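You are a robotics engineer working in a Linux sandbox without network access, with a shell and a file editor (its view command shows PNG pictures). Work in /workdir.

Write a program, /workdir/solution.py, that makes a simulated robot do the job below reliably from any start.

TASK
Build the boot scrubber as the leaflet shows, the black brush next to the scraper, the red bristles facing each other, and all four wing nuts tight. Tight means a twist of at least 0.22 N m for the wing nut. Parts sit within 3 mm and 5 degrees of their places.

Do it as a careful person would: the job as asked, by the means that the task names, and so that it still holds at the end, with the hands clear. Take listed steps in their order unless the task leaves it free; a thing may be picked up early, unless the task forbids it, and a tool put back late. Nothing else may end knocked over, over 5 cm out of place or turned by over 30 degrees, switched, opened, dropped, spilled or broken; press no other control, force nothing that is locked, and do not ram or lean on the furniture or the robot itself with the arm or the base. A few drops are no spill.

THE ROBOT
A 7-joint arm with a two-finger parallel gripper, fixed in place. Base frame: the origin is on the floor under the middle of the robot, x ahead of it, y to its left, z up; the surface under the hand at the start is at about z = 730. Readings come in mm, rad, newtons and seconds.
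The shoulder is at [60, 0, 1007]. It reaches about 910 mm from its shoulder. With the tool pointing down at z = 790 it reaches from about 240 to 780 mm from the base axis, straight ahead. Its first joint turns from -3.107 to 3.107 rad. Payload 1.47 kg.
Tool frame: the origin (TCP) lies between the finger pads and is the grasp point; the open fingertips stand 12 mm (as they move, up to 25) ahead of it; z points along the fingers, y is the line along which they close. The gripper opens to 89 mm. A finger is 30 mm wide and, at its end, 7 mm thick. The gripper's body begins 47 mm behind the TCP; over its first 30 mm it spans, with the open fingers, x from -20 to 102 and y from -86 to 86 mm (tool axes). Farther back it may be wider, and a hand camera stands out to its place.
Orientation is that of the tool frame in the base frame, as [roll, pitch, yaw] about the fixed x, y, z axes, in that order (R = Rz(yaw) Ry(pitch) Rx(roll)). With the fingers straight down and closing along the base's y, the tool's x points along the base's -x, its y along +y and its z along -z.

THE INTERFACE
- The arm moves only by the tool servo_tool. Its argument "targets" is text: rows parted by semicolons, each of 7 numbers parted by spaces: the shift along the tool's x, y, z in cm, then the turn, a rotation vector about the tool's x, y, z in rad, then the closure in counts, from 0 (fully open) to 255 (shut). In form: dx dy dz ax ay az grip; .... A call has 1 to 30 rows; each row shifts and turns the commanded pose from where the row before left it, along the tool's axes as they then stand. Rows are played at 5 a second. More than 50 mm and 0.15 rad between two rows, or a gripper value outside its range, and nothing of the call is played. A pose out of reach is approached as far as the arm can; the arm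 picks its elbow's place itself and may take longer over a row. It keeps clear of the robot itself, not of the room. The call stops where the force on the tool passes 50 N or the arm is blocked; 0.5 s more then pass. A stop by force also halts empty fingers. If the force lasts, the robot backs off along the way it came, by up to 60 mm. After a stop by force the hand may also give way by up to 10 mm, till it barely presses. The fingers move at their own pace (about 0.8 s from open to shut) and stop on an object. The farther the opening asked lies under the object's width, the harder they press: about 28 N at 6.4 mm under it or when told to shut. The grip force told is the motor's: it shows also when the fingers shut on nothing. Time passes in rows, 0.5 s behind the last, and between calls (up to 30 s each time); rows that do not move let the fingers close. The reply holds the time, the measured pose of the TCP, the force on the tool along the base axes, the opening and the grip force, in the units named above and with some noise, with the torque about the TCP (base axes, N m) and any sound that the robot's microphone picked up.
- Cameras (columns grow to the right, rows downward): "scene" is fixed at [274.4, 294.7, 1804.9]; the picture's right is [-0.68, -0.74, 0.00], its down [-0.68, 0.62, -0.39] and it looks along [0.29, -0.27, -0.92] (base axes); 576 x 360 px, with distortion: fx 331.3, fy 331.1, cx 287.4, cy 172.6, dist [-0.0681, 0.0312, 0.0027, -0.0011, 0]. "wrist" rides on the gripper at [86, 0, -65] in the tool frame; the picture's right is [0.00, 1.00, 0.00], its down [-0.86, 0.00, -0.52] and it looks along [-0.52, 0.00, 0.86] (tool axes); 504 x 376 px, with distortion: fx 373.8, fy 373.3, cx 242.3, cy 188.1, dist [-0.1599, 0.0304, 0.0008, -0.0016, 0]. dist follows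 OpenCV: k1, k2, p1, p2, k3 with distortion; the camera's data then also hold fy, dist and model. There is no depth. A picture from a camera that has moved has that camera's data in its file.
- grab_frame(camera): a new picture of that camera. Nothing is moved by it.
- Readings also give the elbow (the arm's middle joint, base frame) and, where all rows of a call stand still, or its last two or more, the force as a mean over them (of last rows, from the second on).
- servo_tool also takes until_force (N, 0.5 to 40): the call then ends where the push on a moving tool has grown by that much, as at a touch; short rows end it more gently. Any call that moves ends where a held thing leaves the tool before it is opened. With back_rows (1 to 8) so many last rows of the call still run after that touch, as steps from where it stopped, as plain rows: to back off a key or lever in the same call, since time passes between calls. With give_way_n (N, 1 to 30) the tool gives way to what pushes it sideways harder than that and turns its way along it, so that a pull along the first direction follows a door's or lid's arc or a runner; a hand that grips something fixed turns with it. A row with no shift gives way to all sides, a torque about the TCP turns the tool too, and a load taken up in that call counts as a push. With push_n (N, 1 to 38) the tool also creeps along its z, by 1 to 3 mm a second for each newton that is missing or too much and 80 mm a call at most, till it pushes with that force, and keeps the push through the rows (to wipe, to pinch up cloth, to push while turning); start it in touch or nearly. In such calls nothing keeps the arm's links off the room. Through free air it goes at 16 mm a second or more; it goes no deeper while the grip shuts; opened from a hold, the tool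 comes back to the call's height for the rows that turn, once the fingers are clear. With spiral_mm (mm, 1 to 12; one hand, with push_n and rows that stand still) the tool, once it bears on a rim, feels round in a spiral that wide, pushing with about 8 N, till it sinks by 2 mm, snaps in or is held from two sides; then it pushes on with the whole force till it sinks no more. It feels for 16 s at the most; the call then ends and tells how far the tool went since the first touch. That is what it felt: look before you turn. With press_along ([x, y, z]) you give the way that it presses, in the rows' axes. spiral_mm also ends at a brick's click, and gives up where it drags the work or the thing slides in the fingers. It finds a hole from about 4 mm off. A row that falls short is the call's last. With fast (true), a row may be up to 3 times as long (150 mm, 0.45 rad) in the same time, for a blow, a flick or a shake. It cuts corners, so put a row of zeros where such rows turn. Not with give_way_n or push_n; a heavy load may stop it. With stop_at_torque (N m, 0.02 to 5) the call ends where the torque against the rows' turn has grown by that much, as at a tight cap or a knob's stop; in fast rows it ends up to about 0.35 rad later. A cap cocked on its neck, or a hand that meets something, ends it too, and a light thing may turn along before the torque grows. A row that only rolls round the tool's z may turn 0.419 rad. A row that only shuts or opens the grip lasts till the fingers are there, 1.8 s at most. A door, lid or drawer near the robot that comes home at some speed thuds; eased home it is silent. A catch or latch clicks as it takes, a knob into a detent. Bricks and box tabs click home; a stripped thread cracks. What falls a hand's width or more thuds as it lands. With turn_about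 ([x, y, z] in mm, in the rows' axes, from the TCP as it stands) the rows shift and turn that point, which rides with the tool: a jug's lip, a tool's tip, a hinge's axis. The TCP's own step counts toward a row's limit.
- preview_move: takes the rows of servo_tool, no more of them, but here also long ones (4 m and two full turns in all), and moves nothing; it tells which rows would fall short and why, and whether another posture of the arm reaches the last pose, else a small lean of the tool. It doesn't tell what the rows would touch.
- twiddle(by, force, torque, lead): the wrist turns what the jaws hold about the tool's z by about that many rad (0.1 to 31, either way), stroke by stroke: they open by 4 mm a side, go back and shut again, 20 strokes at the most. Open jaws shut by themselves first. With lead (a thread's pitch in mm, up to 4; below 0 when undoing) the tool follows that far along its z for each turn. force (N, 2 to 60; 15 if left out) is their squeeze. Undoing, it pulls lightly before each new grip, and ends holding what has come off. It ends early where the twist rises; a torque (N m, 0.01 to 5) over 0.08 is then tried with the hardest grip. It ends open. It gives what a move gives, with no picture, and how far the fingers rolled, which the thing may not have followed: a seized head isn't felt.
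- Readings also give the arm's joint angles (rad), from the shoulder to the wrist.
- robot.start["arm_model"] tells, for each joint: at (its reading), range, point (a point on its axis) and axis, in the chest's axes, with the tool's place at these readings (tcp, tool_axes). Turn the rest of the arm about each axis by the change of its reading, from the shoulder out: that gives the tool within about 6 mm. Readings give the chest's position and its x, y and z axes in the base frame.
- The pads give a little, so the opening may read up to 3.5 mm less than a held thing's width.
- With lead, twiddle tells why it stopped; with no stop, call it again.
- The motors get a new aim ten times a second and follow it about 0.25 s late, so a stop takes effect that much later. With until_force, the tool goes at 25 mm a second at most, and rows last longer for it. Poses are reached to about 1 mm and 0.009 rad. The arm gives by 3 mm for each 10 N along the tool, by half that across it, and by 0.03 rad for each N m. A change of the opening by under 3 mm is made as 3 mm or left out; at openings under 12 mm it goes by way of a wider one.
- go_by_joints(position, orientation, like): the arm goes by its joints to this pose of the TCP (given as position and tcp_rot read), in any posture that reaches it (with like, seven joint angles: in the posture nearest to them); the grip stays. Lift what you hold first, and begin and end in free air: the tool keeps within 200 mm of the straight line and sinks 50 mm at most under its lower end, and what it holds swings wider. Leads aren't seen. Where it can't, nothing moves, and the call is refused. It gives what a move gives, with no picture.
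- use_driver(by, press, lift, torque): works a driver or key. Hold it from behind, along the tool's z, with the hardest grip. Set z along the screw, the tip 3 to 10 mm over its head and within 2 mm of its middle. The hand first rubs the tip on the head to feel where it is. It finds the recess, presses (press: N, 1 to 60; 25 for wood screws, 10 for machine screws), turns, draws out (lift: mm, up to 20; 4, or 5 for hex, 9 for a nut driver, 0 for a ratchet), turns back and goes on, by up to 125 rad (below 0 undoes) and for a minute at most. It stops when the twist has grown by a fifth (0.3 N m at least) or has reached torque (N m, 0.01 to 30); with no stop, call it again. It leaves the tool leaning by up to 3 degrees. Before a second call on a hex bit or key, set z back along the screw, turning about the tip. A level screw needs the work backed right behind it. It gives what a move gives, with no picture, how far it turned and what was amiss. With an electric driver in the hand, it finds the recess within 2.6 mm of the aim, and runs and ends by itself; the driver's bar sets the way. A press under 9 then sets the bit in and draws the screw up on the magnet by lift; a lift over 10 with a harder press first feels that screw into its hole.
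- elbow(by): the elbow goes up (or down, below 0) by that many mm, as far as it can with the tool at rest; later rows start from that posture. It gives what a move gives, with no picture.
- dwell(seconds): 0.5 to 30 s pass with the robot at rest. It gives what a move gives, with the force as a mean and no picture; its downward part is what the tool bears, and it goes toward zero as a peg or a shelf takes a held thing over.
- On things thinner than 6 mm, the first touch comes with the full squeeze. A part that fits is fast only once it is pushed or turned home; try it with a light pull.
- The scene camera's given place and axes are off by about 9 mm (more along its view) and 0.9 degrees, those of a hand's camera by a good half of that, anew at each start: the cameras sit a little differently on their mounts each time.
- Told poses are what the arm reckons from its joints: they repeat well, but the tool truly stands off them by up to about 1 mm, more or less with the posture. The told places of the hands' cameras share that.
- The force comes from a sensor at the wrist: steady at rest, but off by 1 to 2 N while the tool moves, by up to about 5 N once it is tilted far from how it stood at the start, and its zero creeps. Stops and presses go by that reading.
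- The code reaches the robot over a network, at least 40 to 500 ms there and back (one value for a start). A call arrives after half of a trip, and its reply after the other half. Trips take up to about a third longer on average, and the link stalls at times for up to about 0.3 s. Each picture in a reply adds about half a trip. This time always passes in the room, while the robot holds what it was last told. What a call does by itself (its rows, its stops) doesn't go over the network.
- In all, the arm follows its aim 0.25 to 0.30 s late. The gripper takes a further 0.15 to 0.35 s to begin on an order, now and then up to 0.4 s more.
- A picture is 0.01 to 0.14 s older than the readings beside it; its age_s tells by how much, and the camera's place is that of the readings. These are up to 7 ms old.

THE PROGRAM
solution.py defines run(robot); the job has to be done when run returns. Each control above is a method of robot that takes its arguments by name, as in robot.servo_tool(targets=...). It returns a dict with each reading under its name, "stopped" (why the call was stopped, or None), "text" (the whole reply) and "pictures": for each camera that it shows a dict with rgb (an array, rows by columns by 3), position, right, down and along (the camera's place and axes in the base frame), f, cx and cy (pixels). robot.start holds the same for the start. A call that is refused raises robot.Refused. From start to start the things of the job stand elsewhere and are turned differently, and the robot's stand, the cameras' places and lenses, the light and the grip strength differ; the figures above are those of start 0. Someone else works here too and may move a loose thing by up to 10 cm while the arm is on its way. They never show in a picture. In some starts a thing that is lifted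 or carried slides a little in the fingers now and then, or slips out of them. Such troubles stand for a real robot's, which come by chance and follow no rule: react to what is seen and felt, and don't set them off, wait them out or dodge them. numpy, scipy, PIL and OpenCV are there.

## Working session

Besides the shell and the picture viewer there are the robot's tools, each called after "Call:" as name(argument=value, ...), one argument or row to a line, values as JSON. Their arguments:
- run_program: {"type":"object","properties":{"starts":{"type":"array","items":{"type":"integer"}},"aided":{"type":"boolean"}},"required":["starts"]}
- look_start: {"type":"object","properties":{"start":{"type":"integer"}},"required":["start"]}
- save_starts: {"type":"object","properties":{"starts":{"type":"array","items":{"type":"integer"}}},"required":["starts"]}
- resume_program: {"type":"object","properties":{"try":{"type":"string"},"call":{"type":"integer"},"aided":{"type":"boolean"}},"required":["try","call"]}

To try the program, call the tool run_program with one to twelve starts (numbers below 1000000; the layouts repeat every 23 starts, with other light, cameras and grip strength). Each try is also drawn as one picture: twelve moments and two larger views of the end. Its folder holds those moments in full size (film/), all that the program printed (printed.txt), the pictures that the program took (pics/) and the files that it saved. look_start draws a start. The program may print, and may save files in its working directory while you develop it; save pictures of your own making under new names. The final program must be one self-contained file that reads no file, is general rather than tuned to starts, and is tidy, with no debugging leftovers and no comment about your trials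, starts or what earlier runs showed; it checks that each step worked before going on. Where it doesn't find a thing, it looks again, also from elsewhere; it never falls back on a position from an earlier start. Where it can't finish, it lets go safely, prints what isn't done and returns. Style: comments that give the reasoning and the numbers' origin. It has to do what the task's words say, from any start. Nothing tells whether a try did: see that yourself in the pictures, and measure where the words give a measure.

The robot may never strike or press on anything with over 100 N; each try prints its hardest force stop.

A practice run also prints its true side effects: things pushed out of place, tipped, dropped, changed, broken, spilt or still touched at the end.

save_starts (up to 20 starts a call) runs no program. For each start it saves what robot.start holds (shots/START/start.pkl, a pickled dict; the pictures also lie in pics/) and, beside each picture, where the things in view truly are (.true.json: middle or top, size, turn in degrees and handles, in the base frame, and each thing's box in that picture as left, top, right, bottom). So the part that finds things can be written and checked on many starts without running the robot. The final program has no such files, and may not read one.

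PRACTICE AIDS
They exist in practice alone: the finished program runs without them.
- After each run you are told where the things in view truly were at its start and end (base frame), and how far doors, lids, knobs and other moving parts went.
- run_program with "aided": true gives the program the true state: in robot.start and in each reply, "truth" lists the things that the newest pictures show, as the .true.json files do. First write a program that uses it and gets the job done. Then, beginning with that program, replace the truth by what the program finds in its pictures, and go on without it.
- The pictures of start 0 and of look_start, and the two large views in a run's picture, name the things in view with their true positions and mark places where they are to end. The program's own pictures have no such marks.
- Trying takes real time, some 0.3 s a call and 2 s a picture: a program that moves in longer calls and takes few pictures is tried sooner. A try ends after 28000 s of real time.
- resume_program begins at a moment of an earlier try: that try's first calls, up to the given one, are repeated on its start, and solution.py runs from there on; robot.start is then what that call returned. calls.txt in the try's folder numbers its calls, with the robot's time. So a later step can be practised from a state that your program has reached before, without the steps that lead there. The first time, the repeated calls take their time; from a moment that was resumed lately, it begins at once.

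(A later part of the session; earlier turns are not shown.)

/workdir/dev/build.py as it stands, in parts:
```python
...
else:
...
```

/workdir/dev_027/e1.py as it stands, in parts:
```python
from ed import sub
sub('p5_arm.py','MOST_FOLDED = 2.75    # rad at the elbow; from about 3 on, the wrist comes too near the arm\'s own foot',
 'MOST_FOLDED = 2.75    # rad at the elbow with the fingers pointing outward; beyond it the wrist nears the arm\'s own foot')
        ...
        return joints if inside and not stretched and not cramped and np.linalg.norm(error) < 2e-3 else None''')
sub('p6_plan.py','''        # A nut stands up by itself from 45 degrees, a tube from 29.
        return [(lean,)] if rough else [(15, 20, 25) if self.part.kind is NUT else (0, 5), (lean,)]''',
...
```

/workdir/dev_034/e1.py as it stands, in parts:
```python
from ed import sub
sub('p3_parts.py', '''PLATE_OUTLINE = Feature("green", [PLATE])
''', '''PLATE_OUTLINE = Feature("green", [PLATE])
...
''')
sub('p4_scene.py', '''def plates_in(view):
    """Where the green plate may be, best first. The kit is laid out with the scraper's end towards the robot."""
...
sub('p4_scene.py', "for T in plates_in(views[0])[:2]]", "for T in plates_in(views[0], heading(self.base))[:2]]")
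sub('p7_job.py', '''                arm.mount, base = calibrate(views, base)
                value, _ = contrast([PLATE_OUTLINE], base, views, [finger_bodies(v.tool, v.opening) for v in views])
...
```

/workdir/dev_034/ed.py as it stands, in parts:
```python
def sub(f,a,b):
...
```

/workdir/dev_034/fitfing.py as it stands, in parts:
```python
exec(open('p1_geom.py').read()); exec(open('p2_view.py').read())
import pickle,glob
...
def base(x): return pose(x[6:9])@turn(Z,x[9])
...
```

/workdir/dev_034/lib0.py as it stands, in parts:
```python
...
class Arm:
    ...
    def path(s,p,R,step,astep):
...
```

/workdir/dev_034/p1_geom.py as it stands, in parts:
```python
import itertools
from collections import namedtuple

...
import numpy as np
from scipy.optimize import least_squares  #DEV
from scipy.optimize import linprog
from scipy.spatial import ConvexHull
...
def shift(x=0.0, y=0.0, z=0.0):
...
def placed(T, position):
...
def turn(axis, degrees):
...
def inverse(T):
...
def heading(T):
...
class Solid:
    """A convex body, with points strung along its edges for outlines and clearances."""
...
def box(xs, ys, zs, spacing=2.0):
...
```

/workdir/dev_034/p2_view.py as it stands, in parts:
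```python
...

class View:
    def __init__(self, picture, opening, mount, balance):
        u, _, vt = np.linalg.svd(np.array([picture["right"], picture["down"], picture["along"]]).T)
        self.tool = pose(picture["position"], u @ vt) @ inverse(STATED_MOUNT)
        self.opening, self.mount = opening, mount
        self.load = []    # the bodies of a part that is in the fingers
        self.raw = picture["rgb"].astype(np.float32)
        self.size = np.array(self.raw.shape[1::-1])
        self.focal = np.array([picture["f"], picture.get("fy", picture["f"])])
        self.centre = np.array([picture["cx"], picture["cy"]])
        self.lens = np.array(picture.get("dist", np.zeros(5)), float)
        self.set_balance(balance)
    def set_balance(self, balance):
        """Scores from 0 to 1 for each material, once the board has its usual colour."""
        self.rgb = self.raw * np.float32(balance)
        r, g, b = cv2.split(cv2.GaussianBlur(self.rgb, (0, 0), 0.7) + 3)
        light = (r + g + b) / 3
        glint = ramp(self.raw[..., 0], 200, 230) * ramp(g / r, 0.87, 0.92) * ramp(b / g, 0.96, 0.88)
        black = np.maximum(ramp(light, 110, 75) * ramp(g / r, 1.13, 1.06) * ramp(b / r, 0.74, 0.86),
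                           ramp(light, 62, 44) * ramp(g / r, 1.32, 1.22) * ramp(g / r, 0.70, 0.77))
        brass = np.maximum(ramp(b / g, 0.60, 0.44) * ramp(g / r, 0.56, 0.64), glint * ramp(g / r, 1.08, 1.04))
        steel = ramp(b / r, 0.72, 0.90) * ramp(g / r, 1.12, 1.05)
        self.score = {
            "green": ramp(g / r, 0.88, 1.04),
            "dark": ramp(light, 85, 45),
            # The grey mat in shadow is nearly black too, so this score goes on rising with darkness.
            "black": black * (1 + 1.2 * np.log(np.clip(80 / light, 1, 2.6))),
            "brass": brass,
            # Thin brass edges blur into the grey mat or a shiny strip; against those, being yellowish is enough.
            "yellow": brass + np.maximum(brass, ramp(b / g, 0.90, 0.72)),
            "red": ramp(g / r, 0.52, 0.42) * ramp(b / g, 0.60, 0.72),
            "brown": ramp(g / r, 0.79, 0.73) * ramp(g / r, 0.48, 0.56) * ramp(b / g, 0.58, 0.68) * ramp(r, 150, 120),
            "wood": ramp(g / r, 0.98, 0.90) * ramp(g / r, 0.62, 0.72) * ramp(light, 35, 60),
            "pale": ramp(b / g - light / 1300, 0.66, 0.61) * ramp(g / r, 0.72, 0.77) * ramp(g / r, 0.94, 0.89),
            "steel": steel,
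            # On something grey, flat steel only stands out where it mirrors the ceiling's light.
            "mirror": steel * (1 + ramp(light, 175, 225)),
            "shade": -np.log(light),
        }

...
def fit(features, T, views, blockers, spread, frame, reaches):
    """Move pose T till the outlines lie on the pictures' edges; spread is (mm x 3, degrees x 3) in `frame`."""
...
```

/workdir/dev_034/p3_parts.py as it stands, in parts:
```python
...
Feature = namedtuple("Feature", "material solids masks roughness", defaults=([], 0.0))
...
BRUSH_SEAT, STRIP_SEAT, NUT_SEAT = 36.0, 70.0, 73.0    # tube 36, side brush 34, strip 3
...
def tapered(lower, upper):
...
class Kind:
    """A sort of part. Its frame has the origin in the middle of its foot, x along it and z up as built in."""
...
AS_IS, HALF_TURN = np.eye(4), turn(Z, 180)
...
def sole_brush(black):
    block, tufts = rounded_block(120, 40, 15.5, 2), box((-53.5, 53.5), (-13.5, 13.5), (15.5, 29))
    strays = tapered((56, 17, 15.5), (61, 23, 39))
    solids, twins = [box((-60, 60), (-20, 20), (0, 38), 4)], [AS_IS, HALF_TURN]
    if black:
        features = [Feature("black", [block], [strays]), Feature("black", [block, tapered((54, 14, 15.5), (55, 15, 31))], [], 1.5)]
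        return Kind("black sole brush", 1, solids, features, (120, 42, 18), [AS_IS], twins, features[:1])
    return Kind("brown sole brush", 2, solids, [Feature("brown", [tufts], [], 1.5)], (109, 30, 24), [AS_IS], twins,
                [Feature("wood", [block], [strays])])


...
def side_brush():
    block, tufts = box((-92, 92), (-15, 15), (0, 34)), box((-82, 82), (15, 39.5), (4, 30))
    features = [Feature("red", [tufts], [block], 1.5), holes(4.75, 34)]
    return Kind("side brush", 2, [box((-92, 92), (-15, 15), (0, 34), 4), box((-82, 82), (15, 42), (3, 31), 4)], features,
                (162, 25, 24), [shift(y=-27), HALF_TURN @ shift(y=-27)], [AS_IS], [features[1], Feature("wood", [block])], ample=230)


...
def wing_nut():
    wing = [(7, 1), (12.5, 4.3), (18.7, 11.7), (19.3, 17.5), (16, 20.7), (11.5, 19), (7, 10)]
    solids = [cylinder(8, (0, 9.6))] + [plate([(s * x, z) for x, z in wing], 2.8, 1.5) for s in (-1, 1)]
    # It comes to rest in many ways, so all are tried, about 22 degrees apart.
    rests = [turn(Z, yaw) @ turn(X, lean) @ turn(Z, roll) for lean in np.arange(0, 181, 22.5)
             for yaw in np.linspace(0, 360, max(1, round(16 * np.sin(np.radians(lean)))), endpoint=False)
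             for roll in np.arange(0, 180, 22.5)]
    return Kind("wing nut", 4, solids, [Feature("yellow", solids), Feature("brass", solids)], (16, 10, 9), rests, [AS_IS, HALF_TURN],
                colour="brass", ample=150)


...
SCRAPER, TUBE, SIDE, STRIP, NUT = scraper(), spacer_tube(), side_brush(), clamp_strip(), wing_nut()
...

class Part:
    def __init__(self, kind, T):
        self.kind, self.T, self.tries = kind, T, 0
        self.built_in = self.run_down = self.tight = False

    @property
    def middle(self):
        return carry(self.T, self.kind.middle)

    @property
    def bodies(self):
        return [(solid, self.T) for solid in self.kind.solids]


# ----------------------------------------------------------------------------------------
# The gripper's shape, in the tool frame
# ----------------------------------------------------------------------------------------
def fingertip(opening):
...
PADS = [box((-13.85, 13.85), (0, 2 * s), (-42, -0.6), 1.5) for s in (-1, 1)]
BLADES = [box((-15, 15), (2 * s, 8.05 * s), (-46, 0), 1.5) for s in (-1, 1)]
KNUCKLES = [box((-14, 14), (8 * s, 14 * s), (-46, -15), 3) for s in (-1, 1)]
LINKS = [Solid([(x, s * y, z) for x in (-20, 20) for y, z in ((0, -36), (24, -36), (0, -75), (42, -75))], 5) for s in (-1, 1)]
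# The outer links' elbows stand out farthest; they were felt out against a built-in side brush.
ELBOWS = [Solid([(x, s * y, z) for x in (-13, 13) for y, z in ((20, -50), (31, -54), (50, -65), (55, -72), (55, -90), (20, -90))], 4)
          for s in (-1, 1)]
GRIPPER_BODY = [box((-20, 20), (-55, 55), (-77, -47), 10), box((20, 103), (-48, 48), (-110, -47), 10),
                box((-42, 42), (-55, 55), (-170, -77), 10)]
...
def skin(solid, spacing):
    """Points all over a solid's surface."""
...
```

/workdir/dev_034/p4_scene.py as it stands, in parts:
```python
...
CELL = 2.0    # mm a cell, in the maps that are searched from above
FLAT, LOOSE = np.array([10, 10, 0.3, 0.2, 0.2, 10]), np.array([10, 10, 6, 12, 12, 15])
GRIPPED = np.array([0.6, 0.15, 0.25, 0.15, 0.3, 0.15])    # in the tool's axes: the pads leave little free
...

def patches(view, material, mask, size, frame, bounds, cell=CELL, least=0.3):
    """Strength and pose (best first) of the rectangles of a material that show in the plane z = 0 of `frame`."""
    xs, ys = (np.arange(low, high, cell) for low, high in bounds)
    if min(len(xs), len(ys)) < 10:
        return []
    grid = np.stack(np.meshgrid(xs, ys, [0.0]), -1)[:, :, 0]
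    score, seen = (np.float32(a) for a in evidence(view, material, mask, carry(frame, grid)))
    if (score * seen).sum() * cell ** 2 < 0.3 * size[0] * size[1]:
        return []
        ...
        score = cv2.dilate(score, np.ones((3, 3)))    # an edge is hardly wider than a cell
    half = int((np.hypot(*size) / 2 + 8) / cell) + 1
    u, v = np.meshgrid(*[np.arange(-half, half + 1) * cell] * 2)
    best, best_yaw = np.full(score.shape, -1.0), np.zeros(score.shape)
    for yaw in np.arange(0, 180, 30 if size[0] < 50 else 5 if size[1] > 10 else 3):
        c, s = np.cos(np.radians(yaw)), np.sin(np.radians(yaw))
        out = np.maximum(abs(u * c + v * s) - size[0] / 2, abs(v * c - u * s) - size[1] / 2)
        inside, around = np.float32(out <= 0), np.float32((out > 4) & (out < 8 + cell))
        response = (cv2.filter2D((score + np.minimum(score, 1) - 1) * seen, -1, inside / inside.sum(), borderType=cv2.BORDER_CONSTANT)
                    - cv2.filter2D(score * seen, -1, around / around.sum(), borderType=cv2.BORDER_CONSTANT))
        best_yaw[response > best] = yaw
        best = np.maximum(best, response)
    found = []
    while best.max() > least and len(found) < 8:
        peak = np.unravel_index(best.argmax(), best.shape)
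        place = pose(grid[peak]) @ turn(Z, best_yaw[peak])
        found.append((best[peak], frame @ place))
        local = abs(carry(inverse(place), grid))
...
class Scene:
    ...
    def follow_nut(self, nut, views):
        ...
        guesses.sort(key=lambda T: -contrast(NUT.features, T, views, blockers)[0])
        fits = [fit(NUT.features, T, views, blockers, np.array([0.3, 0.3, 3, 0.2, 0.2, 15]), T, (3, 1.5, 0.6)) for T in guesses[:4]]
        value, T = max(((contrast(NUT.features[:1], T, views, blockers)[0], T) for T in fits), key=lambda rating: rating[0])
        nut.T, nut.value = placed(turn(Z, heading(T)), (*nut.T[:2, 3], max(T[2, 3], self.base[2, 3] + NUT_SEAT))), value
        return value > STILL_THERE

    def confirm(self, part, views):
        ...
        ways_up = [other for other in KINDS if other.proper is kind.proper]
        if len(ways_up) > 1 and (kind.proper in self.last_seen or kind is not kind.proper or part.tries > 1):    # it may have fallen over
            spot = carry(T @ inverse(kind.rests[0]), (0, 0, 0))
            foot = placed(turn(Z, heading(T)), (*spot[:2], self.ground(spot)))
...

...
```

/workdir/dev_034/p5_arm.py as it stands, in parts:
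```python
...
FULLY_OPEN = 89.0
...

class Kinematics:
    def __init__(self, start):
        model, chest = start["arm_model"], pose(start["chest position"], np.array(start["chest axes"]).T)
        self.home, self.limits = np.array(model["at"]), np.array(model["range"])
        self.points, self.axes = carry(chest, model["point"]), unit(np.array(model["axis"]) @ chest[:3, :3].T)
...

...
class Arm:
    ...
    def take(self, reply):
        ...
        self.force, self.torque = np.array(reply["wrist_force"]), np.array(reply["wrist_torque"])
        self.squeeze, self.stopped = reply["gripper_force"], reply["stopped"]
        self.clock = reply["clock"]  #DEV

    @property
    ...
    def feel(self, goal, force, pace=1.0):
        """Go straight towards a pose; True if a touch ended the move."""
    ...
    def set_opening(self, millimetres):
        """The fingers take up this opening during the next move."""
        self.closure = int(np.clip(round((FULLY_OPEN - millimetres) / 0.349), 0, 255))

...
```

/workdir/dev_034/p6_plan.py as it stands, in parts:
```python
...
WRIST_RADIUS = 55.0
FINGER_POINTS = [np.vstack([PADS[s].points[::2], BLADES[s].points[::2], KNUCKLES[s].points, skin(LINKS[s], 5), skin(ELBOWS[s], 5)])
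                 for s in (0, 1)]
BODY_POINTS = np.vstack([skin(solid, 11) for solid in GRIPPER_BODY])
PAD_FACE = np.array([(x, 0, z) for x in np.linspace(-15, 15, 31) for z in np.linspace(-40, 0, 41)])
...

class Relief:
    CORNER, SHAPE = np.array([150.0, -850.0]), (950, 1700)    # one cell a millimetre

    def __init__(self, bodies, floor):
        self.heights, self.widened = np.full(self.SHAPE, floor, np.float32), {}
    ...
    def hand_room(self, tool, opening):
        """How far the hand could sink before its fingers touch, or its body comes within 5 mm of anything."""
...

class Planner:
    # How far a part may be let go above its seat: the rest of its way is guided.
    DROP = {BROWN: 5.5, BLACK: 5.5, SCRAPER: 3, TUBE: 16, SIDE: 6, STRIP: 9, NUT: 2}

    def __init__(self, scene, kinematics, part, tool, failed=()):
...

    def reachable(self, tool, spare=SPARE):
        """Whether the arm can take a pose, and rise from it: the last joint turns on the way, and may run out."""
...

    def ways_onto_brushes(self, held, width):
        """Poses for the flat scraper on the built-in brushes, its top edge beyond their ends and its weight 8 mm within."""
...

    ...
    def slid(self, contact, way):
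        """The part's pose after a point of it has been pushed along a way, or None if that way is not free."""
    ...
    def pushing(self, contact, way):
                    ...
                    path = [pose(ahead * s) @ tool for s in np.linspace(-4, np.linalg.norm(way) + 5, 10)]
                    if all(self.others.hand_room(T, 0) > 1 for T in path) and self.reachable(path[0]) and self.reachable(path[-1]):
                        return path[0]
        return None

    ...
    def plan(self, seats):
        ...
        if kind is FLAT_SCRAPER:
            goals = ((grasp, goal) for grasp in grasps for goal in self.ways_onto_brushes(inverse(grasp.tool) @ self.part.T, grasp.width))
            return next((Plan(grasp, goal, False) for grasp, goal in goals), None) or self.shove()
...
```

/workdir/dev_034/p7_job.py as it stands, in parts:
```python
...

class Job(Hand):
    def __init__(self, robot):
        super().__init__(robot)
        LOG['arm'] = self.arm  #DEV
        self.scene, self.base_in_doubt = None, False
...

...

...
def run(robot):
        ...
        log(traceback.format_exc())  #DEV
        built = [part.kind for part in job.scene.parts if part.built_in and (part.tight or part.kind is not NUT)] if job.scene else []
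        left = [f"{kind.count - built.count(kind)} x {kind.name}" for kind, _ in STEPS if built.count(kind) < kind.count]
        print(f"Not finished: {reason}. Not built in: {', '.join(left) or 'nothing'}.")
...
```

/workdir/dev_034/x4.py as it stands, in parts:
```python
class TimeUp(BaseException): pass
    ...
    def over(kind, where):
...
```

```bash
cd /workdir/dev; cat ed.py; cat > e2.py <<'EOF'
from ed import sub
sub('p1_geom.py','''import itertools
from collections''','''"""Builds the boot scrubber in the leaflet's order, by the hand camera and by feel.

The green base is found first. Its outline and the fingers' also tell where the camera truly sits on the gripper,
and every seat is known from the base. Each loose part is found by its colour, and its pose is measured by
fitting a model's outline to the edges in the pictures; that is done again just before it is gripped, since it
may have been moved, and once more in the hand, since it may have slid. A part that lies badly is first put down
elsewhere, stood up or shoved. Parts are lowered by feel, and then pressed home or looked at. The nuts are run down
between the fingers, and tightened against the wrist's torque reading. A step that goes wrong raises Trouble: the
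hand is then freed, and the step is begun anew from what the camera shows.

Lengths are in mm, forces in N and twists in N m; angles are in degrees, save for joints and rotation vectors.
"""
import itertools
from collections''')
sub('p1_geom.py','''from scipy.optimize import least_squares  #DEV
''','''from scipy.optimize import least_squares  #DEV
''')
sub('p2_view.py','''class View:
    def __init__''','''class View:
    """A picture of the hand camera, with the pose of the tool that it was taken from."""

    def __init__''')
sub('p2_view.py','''        """Scores from 0 to 1 for each material, once the board has its usual colour."""''',
'''        """Scores from 0 to 1 for each material, once the board has its usual colour.

        They go by the ratios of the channels, which shadows hardly change. Each ramp runs from the material's
        nearest neighbour in colour (mostly the board, at g/r = 0.81 and b/g = 0.73) to the material itself.
        """''')
sub('p3_parts.py','''        features = [Feature("black", [block], [strays]), Feature("black", [block, tapered((54, 14, 15.5), (55, 15, 31))], [], 1.5)]
''','''        features = [Feature("black", [block], [strays]),
                    Feature("black", [block, tapered((54, 14, 15.5), (55, 15, 31))], [], 1.5)]
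''')
sub('p3_parts.py','''    return Kind("side brush", 2, [box((-92, 92), (-15, 15), (0, 34), 4), box((-82, 82), (15, 42), (3, 31), 4)], features,
                (162, 25, 24), [shift(y=-27), HALF_TURN @ shift(y=-27)], [AS_IS], [features[1], Feature("wood", [block])], ample=230)
''','''    solids = [box((-92, 92), (-15, 15), (0, 34), 4), box((-82, 82), (15, 42), (3, 31), 4)]
    return Kind("side brush", 2, solids, features, (162, 25, 24), [shift(y=-27), HALF_TURN @ shift(y=-27)], [AS_IS],
                [features[1], Feature("wood", [block])], ample=230)
''')
sub('p3_parts.py','''    return Kind("wing nut", 4, solids, [Feature("yellow", solids), Feature("brass", solids)], (16, 10, 9), rests, [AS_IS, HALF_TURN],
                colour="brass", ample=150)
''','''    features = [Feature("yellow", solids), Feature("brass", solids)]
    return Kind("wing nut", 4, solids, features, (16, 10, 9), rests, [AS_IS, HALF_TURN], colour="brass", ample=150)
''')
sub('p3_parts.py','''# The outer links' elbows stand out farthest; they were felt out against a built-in side brush.
ELBOWS = [Solid([(x, s * y, z) for x in (-13, 13) for y, z in ((20, -50), (31, -54), (50, -65), (55, -72), (55, -90), (20, -90))], 4)
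          for s in (-1, 1)]
''','''# The outer links' elbows stand out farthest, and so limit how near to a side brush the hand can work.
ELBOW_OUTLINE = ((20, -50), (31, -54), (50, -65), (55, -72), (55, -90), (20, -90))
ELBOWS = [Solid([(x, s * y, z) for x in (-13, 13) for y, z in ELBOW_OUTLINE], 4) for s in (-1, 1)]
''')
sub('p3_parts.py','''# The gripper's shape, in the tool frame
''','''# The gripper's shape, from its stated sizes and its own camera's pictures. A finger's bodies
# are given from the tip of its pad, the others in the tool frame.
''')
sub('p3_parts.py','''class Part:
    def __init__''','''class Part:
    """One piece of the kit: where it is, and how far the job has got with it."""

    def __init__''')
sub('p4_scene.py','''        response = (cv2.filter2D((score + np.minimum(score, 1) - 1) * seen, -1, inside / inside.sum(), borderType=cv2.BORDER_CONSTANT)
                    - cv2.filter2D(score * seen, -1, around / around.sum(), borderType=cv2.BORDER_CONSTANT))
''','''        response = mean_over(inside, (score + np.minimum(score, 1) - 1) * seen) - mean_over(around, score * seen)
''')
sub('p4_scene.py','''def patches(view''','''def mean_over(window, image):
    return cv2.filter2D(image, -1, window / window.sum(), borderType=cv2.BORDER_CONSTANT)


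def patches(view''')
sub('p4_scene.py','''FLAT, LOOSE = np.array''','''# How freely a fit may move a part (mm x 3, degrees x 3): one that rests on a known level, and one that may not.
FLAT, LOOSE = np.array''')
sub('p4_scene.py','''        fits = [fit(NUT.features, T, views, blockers, np.array([0.3, 0.3, 3, 0.2, 0.2, 15]), T, (3, 1.5, 0.6)) for T in guesses[:4]]
''','''        on_stud = np.array([0.3, 0.3, 3, 0.2, 0.2, 15])
        fits = [fit(NUT.features, T, views, blockers, on_stud, T, (3, 1.5, 0.6)) for T in guesses[:4]]
''')
sub('p4_scene.py','''        nut.T, nut.value = placed(turn(Z, heading(T)), (*nut.T[:2, 3], max(T[2, 3], self.base[2, 3] + NUT_SEAT))), value
''','''        nut.T = placed(turn(Z, heading(T)), (*nut.T[:2, 3], max(T[2, 3], self.base[2, 3] + NUT_SEAT)))
        nut.value = value  #DEV
''')
sub('p4_scene.py','''        if len(ways_up) > 1 and (kind.proper in self.last_seen or kind is not kind.proper or part.tries > 1):    # it may have fallen over
''','''        may_have_fallen = kind.proper in self.last_seen or kind is not kind.proper or part.tries > 1
        if len(ways_up) > 1 and may_have_fallen:
''')
sub('p5_arm.py','''        self.squeeze, self.stopped = reply["gripper_force"], reply["stopped"]
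        self.clock = reply["clock"]  #DEV
''','''        self.stopped = reply["stopped"]
        self.clock, self.squeeze = reply["clock"], reply["gripper_force"]  #DEV
''')
sub('p5_arm.py','''class Kinematics:
    def __init__''','''class Kinematics:
    """The arm's own model, to tell beforehand which poses it can take, and in which posture."""

    def __init__''')
sub('p5_arm.py','''        self.closure = int(np.clip(round((FULLY_OPEN - millimetres) / 0.349), 0, 255))''','''        self.closure = int(np.clip(round(255 * (1 - millimetres / FULLY_OPEN)), 0, 255))''')
sub('p6_plan.py','''FINGER_POINTS = [np.vstack([PADS[s].points[::2], BLADES[s].points[::2], KNUCKLES[s].points, skin(LINKS[s], 5), skin(ELBOWS[s], 5)])
                 for s in (0, 1)]
''','''FINGER_POINTS = [np.vstack([PADS[s].points[::2], BLADES[s].points[::2], KNUCKLES[s].points,
                            skin(LINKS[s], 5), skin(ELBOWS[s], 5)]) for s in (0, 1)]
''')
sub('p6_plan.py','''class Relief:
    CORNER''','''class Relief:
    """The heights of some (solid, pose) bodies, seen from above."""

    CORNER''')
sub('p6_plan.py','''class Planner:
    # How far''','''class Planner:
    """Finds a way to bring one part nearer to its seat. A grasp's cost counts about one for each degree of tilt."""

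    # How far''')
sub('p6_plan.py','''                    if all(self.others.hand_room(T, 0) > 1 for T in path) and self.reachable(path[0]) and self.reachable(path[-1]):
''','''                    if all(self.others.hand_room(T, 0) > 1 for T in path) and all(map(self.reachable, (path[0], path[-1]))):
''')
sub('p6_plan.py','def ways_onto_brushes(self, held, width):','def ways_onto_brushes(self, held):')
sub('p6_plan.py','''self.ways_onto_brushes(inverse(grasp.tool) @ self.part.T, grasp.width))''','''self.ways_onto_brushes(inverse(grasp.tool) @ self.part.T))''')
sub('p7_job.py','''class Job(Hand):
    def __init__''','''class Job(Hand):
    """The leaflet's steps, each with its checks and its ways of starting over."""

    def __init__''')
sub('p7_job.py','''        built = [part.kind for part in job.scene.parts if part.built_in and (part.tight or part.kind is not NUT)] if job.scene else []
''','''        parts = job.scene.parts if job.scene else []
        built = [part.kind for part in parts if part.built_in and (part.tight or part.kind is not NUT)]
''')
EOF
python3 e2.py; python3 build.py final; python3 lint.py; grep -n "felt out\|trial\|earlier run\|start [0-9]" ../solution.py
```

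```text
def sub(f,a,b):
    s=open(f).read(); assert s.count(a)==1,(f,a[:60],s.count(a)); open(f,'w').write(s.replace(a,b))
2184 lines
unused top ['run']
attrs stored, never read []
undefined x top
undefined y top
undefined z top
undefined p top
undefined s top
undefined side top
undefined solid top
1904:        # A graze on the edge gives way to a firmer push, or to a steady one; a true miss is felt out in a spiral.
```

```bash
cd /workdir/dev; python3 build.py dev
```

```text
2298 lines
```

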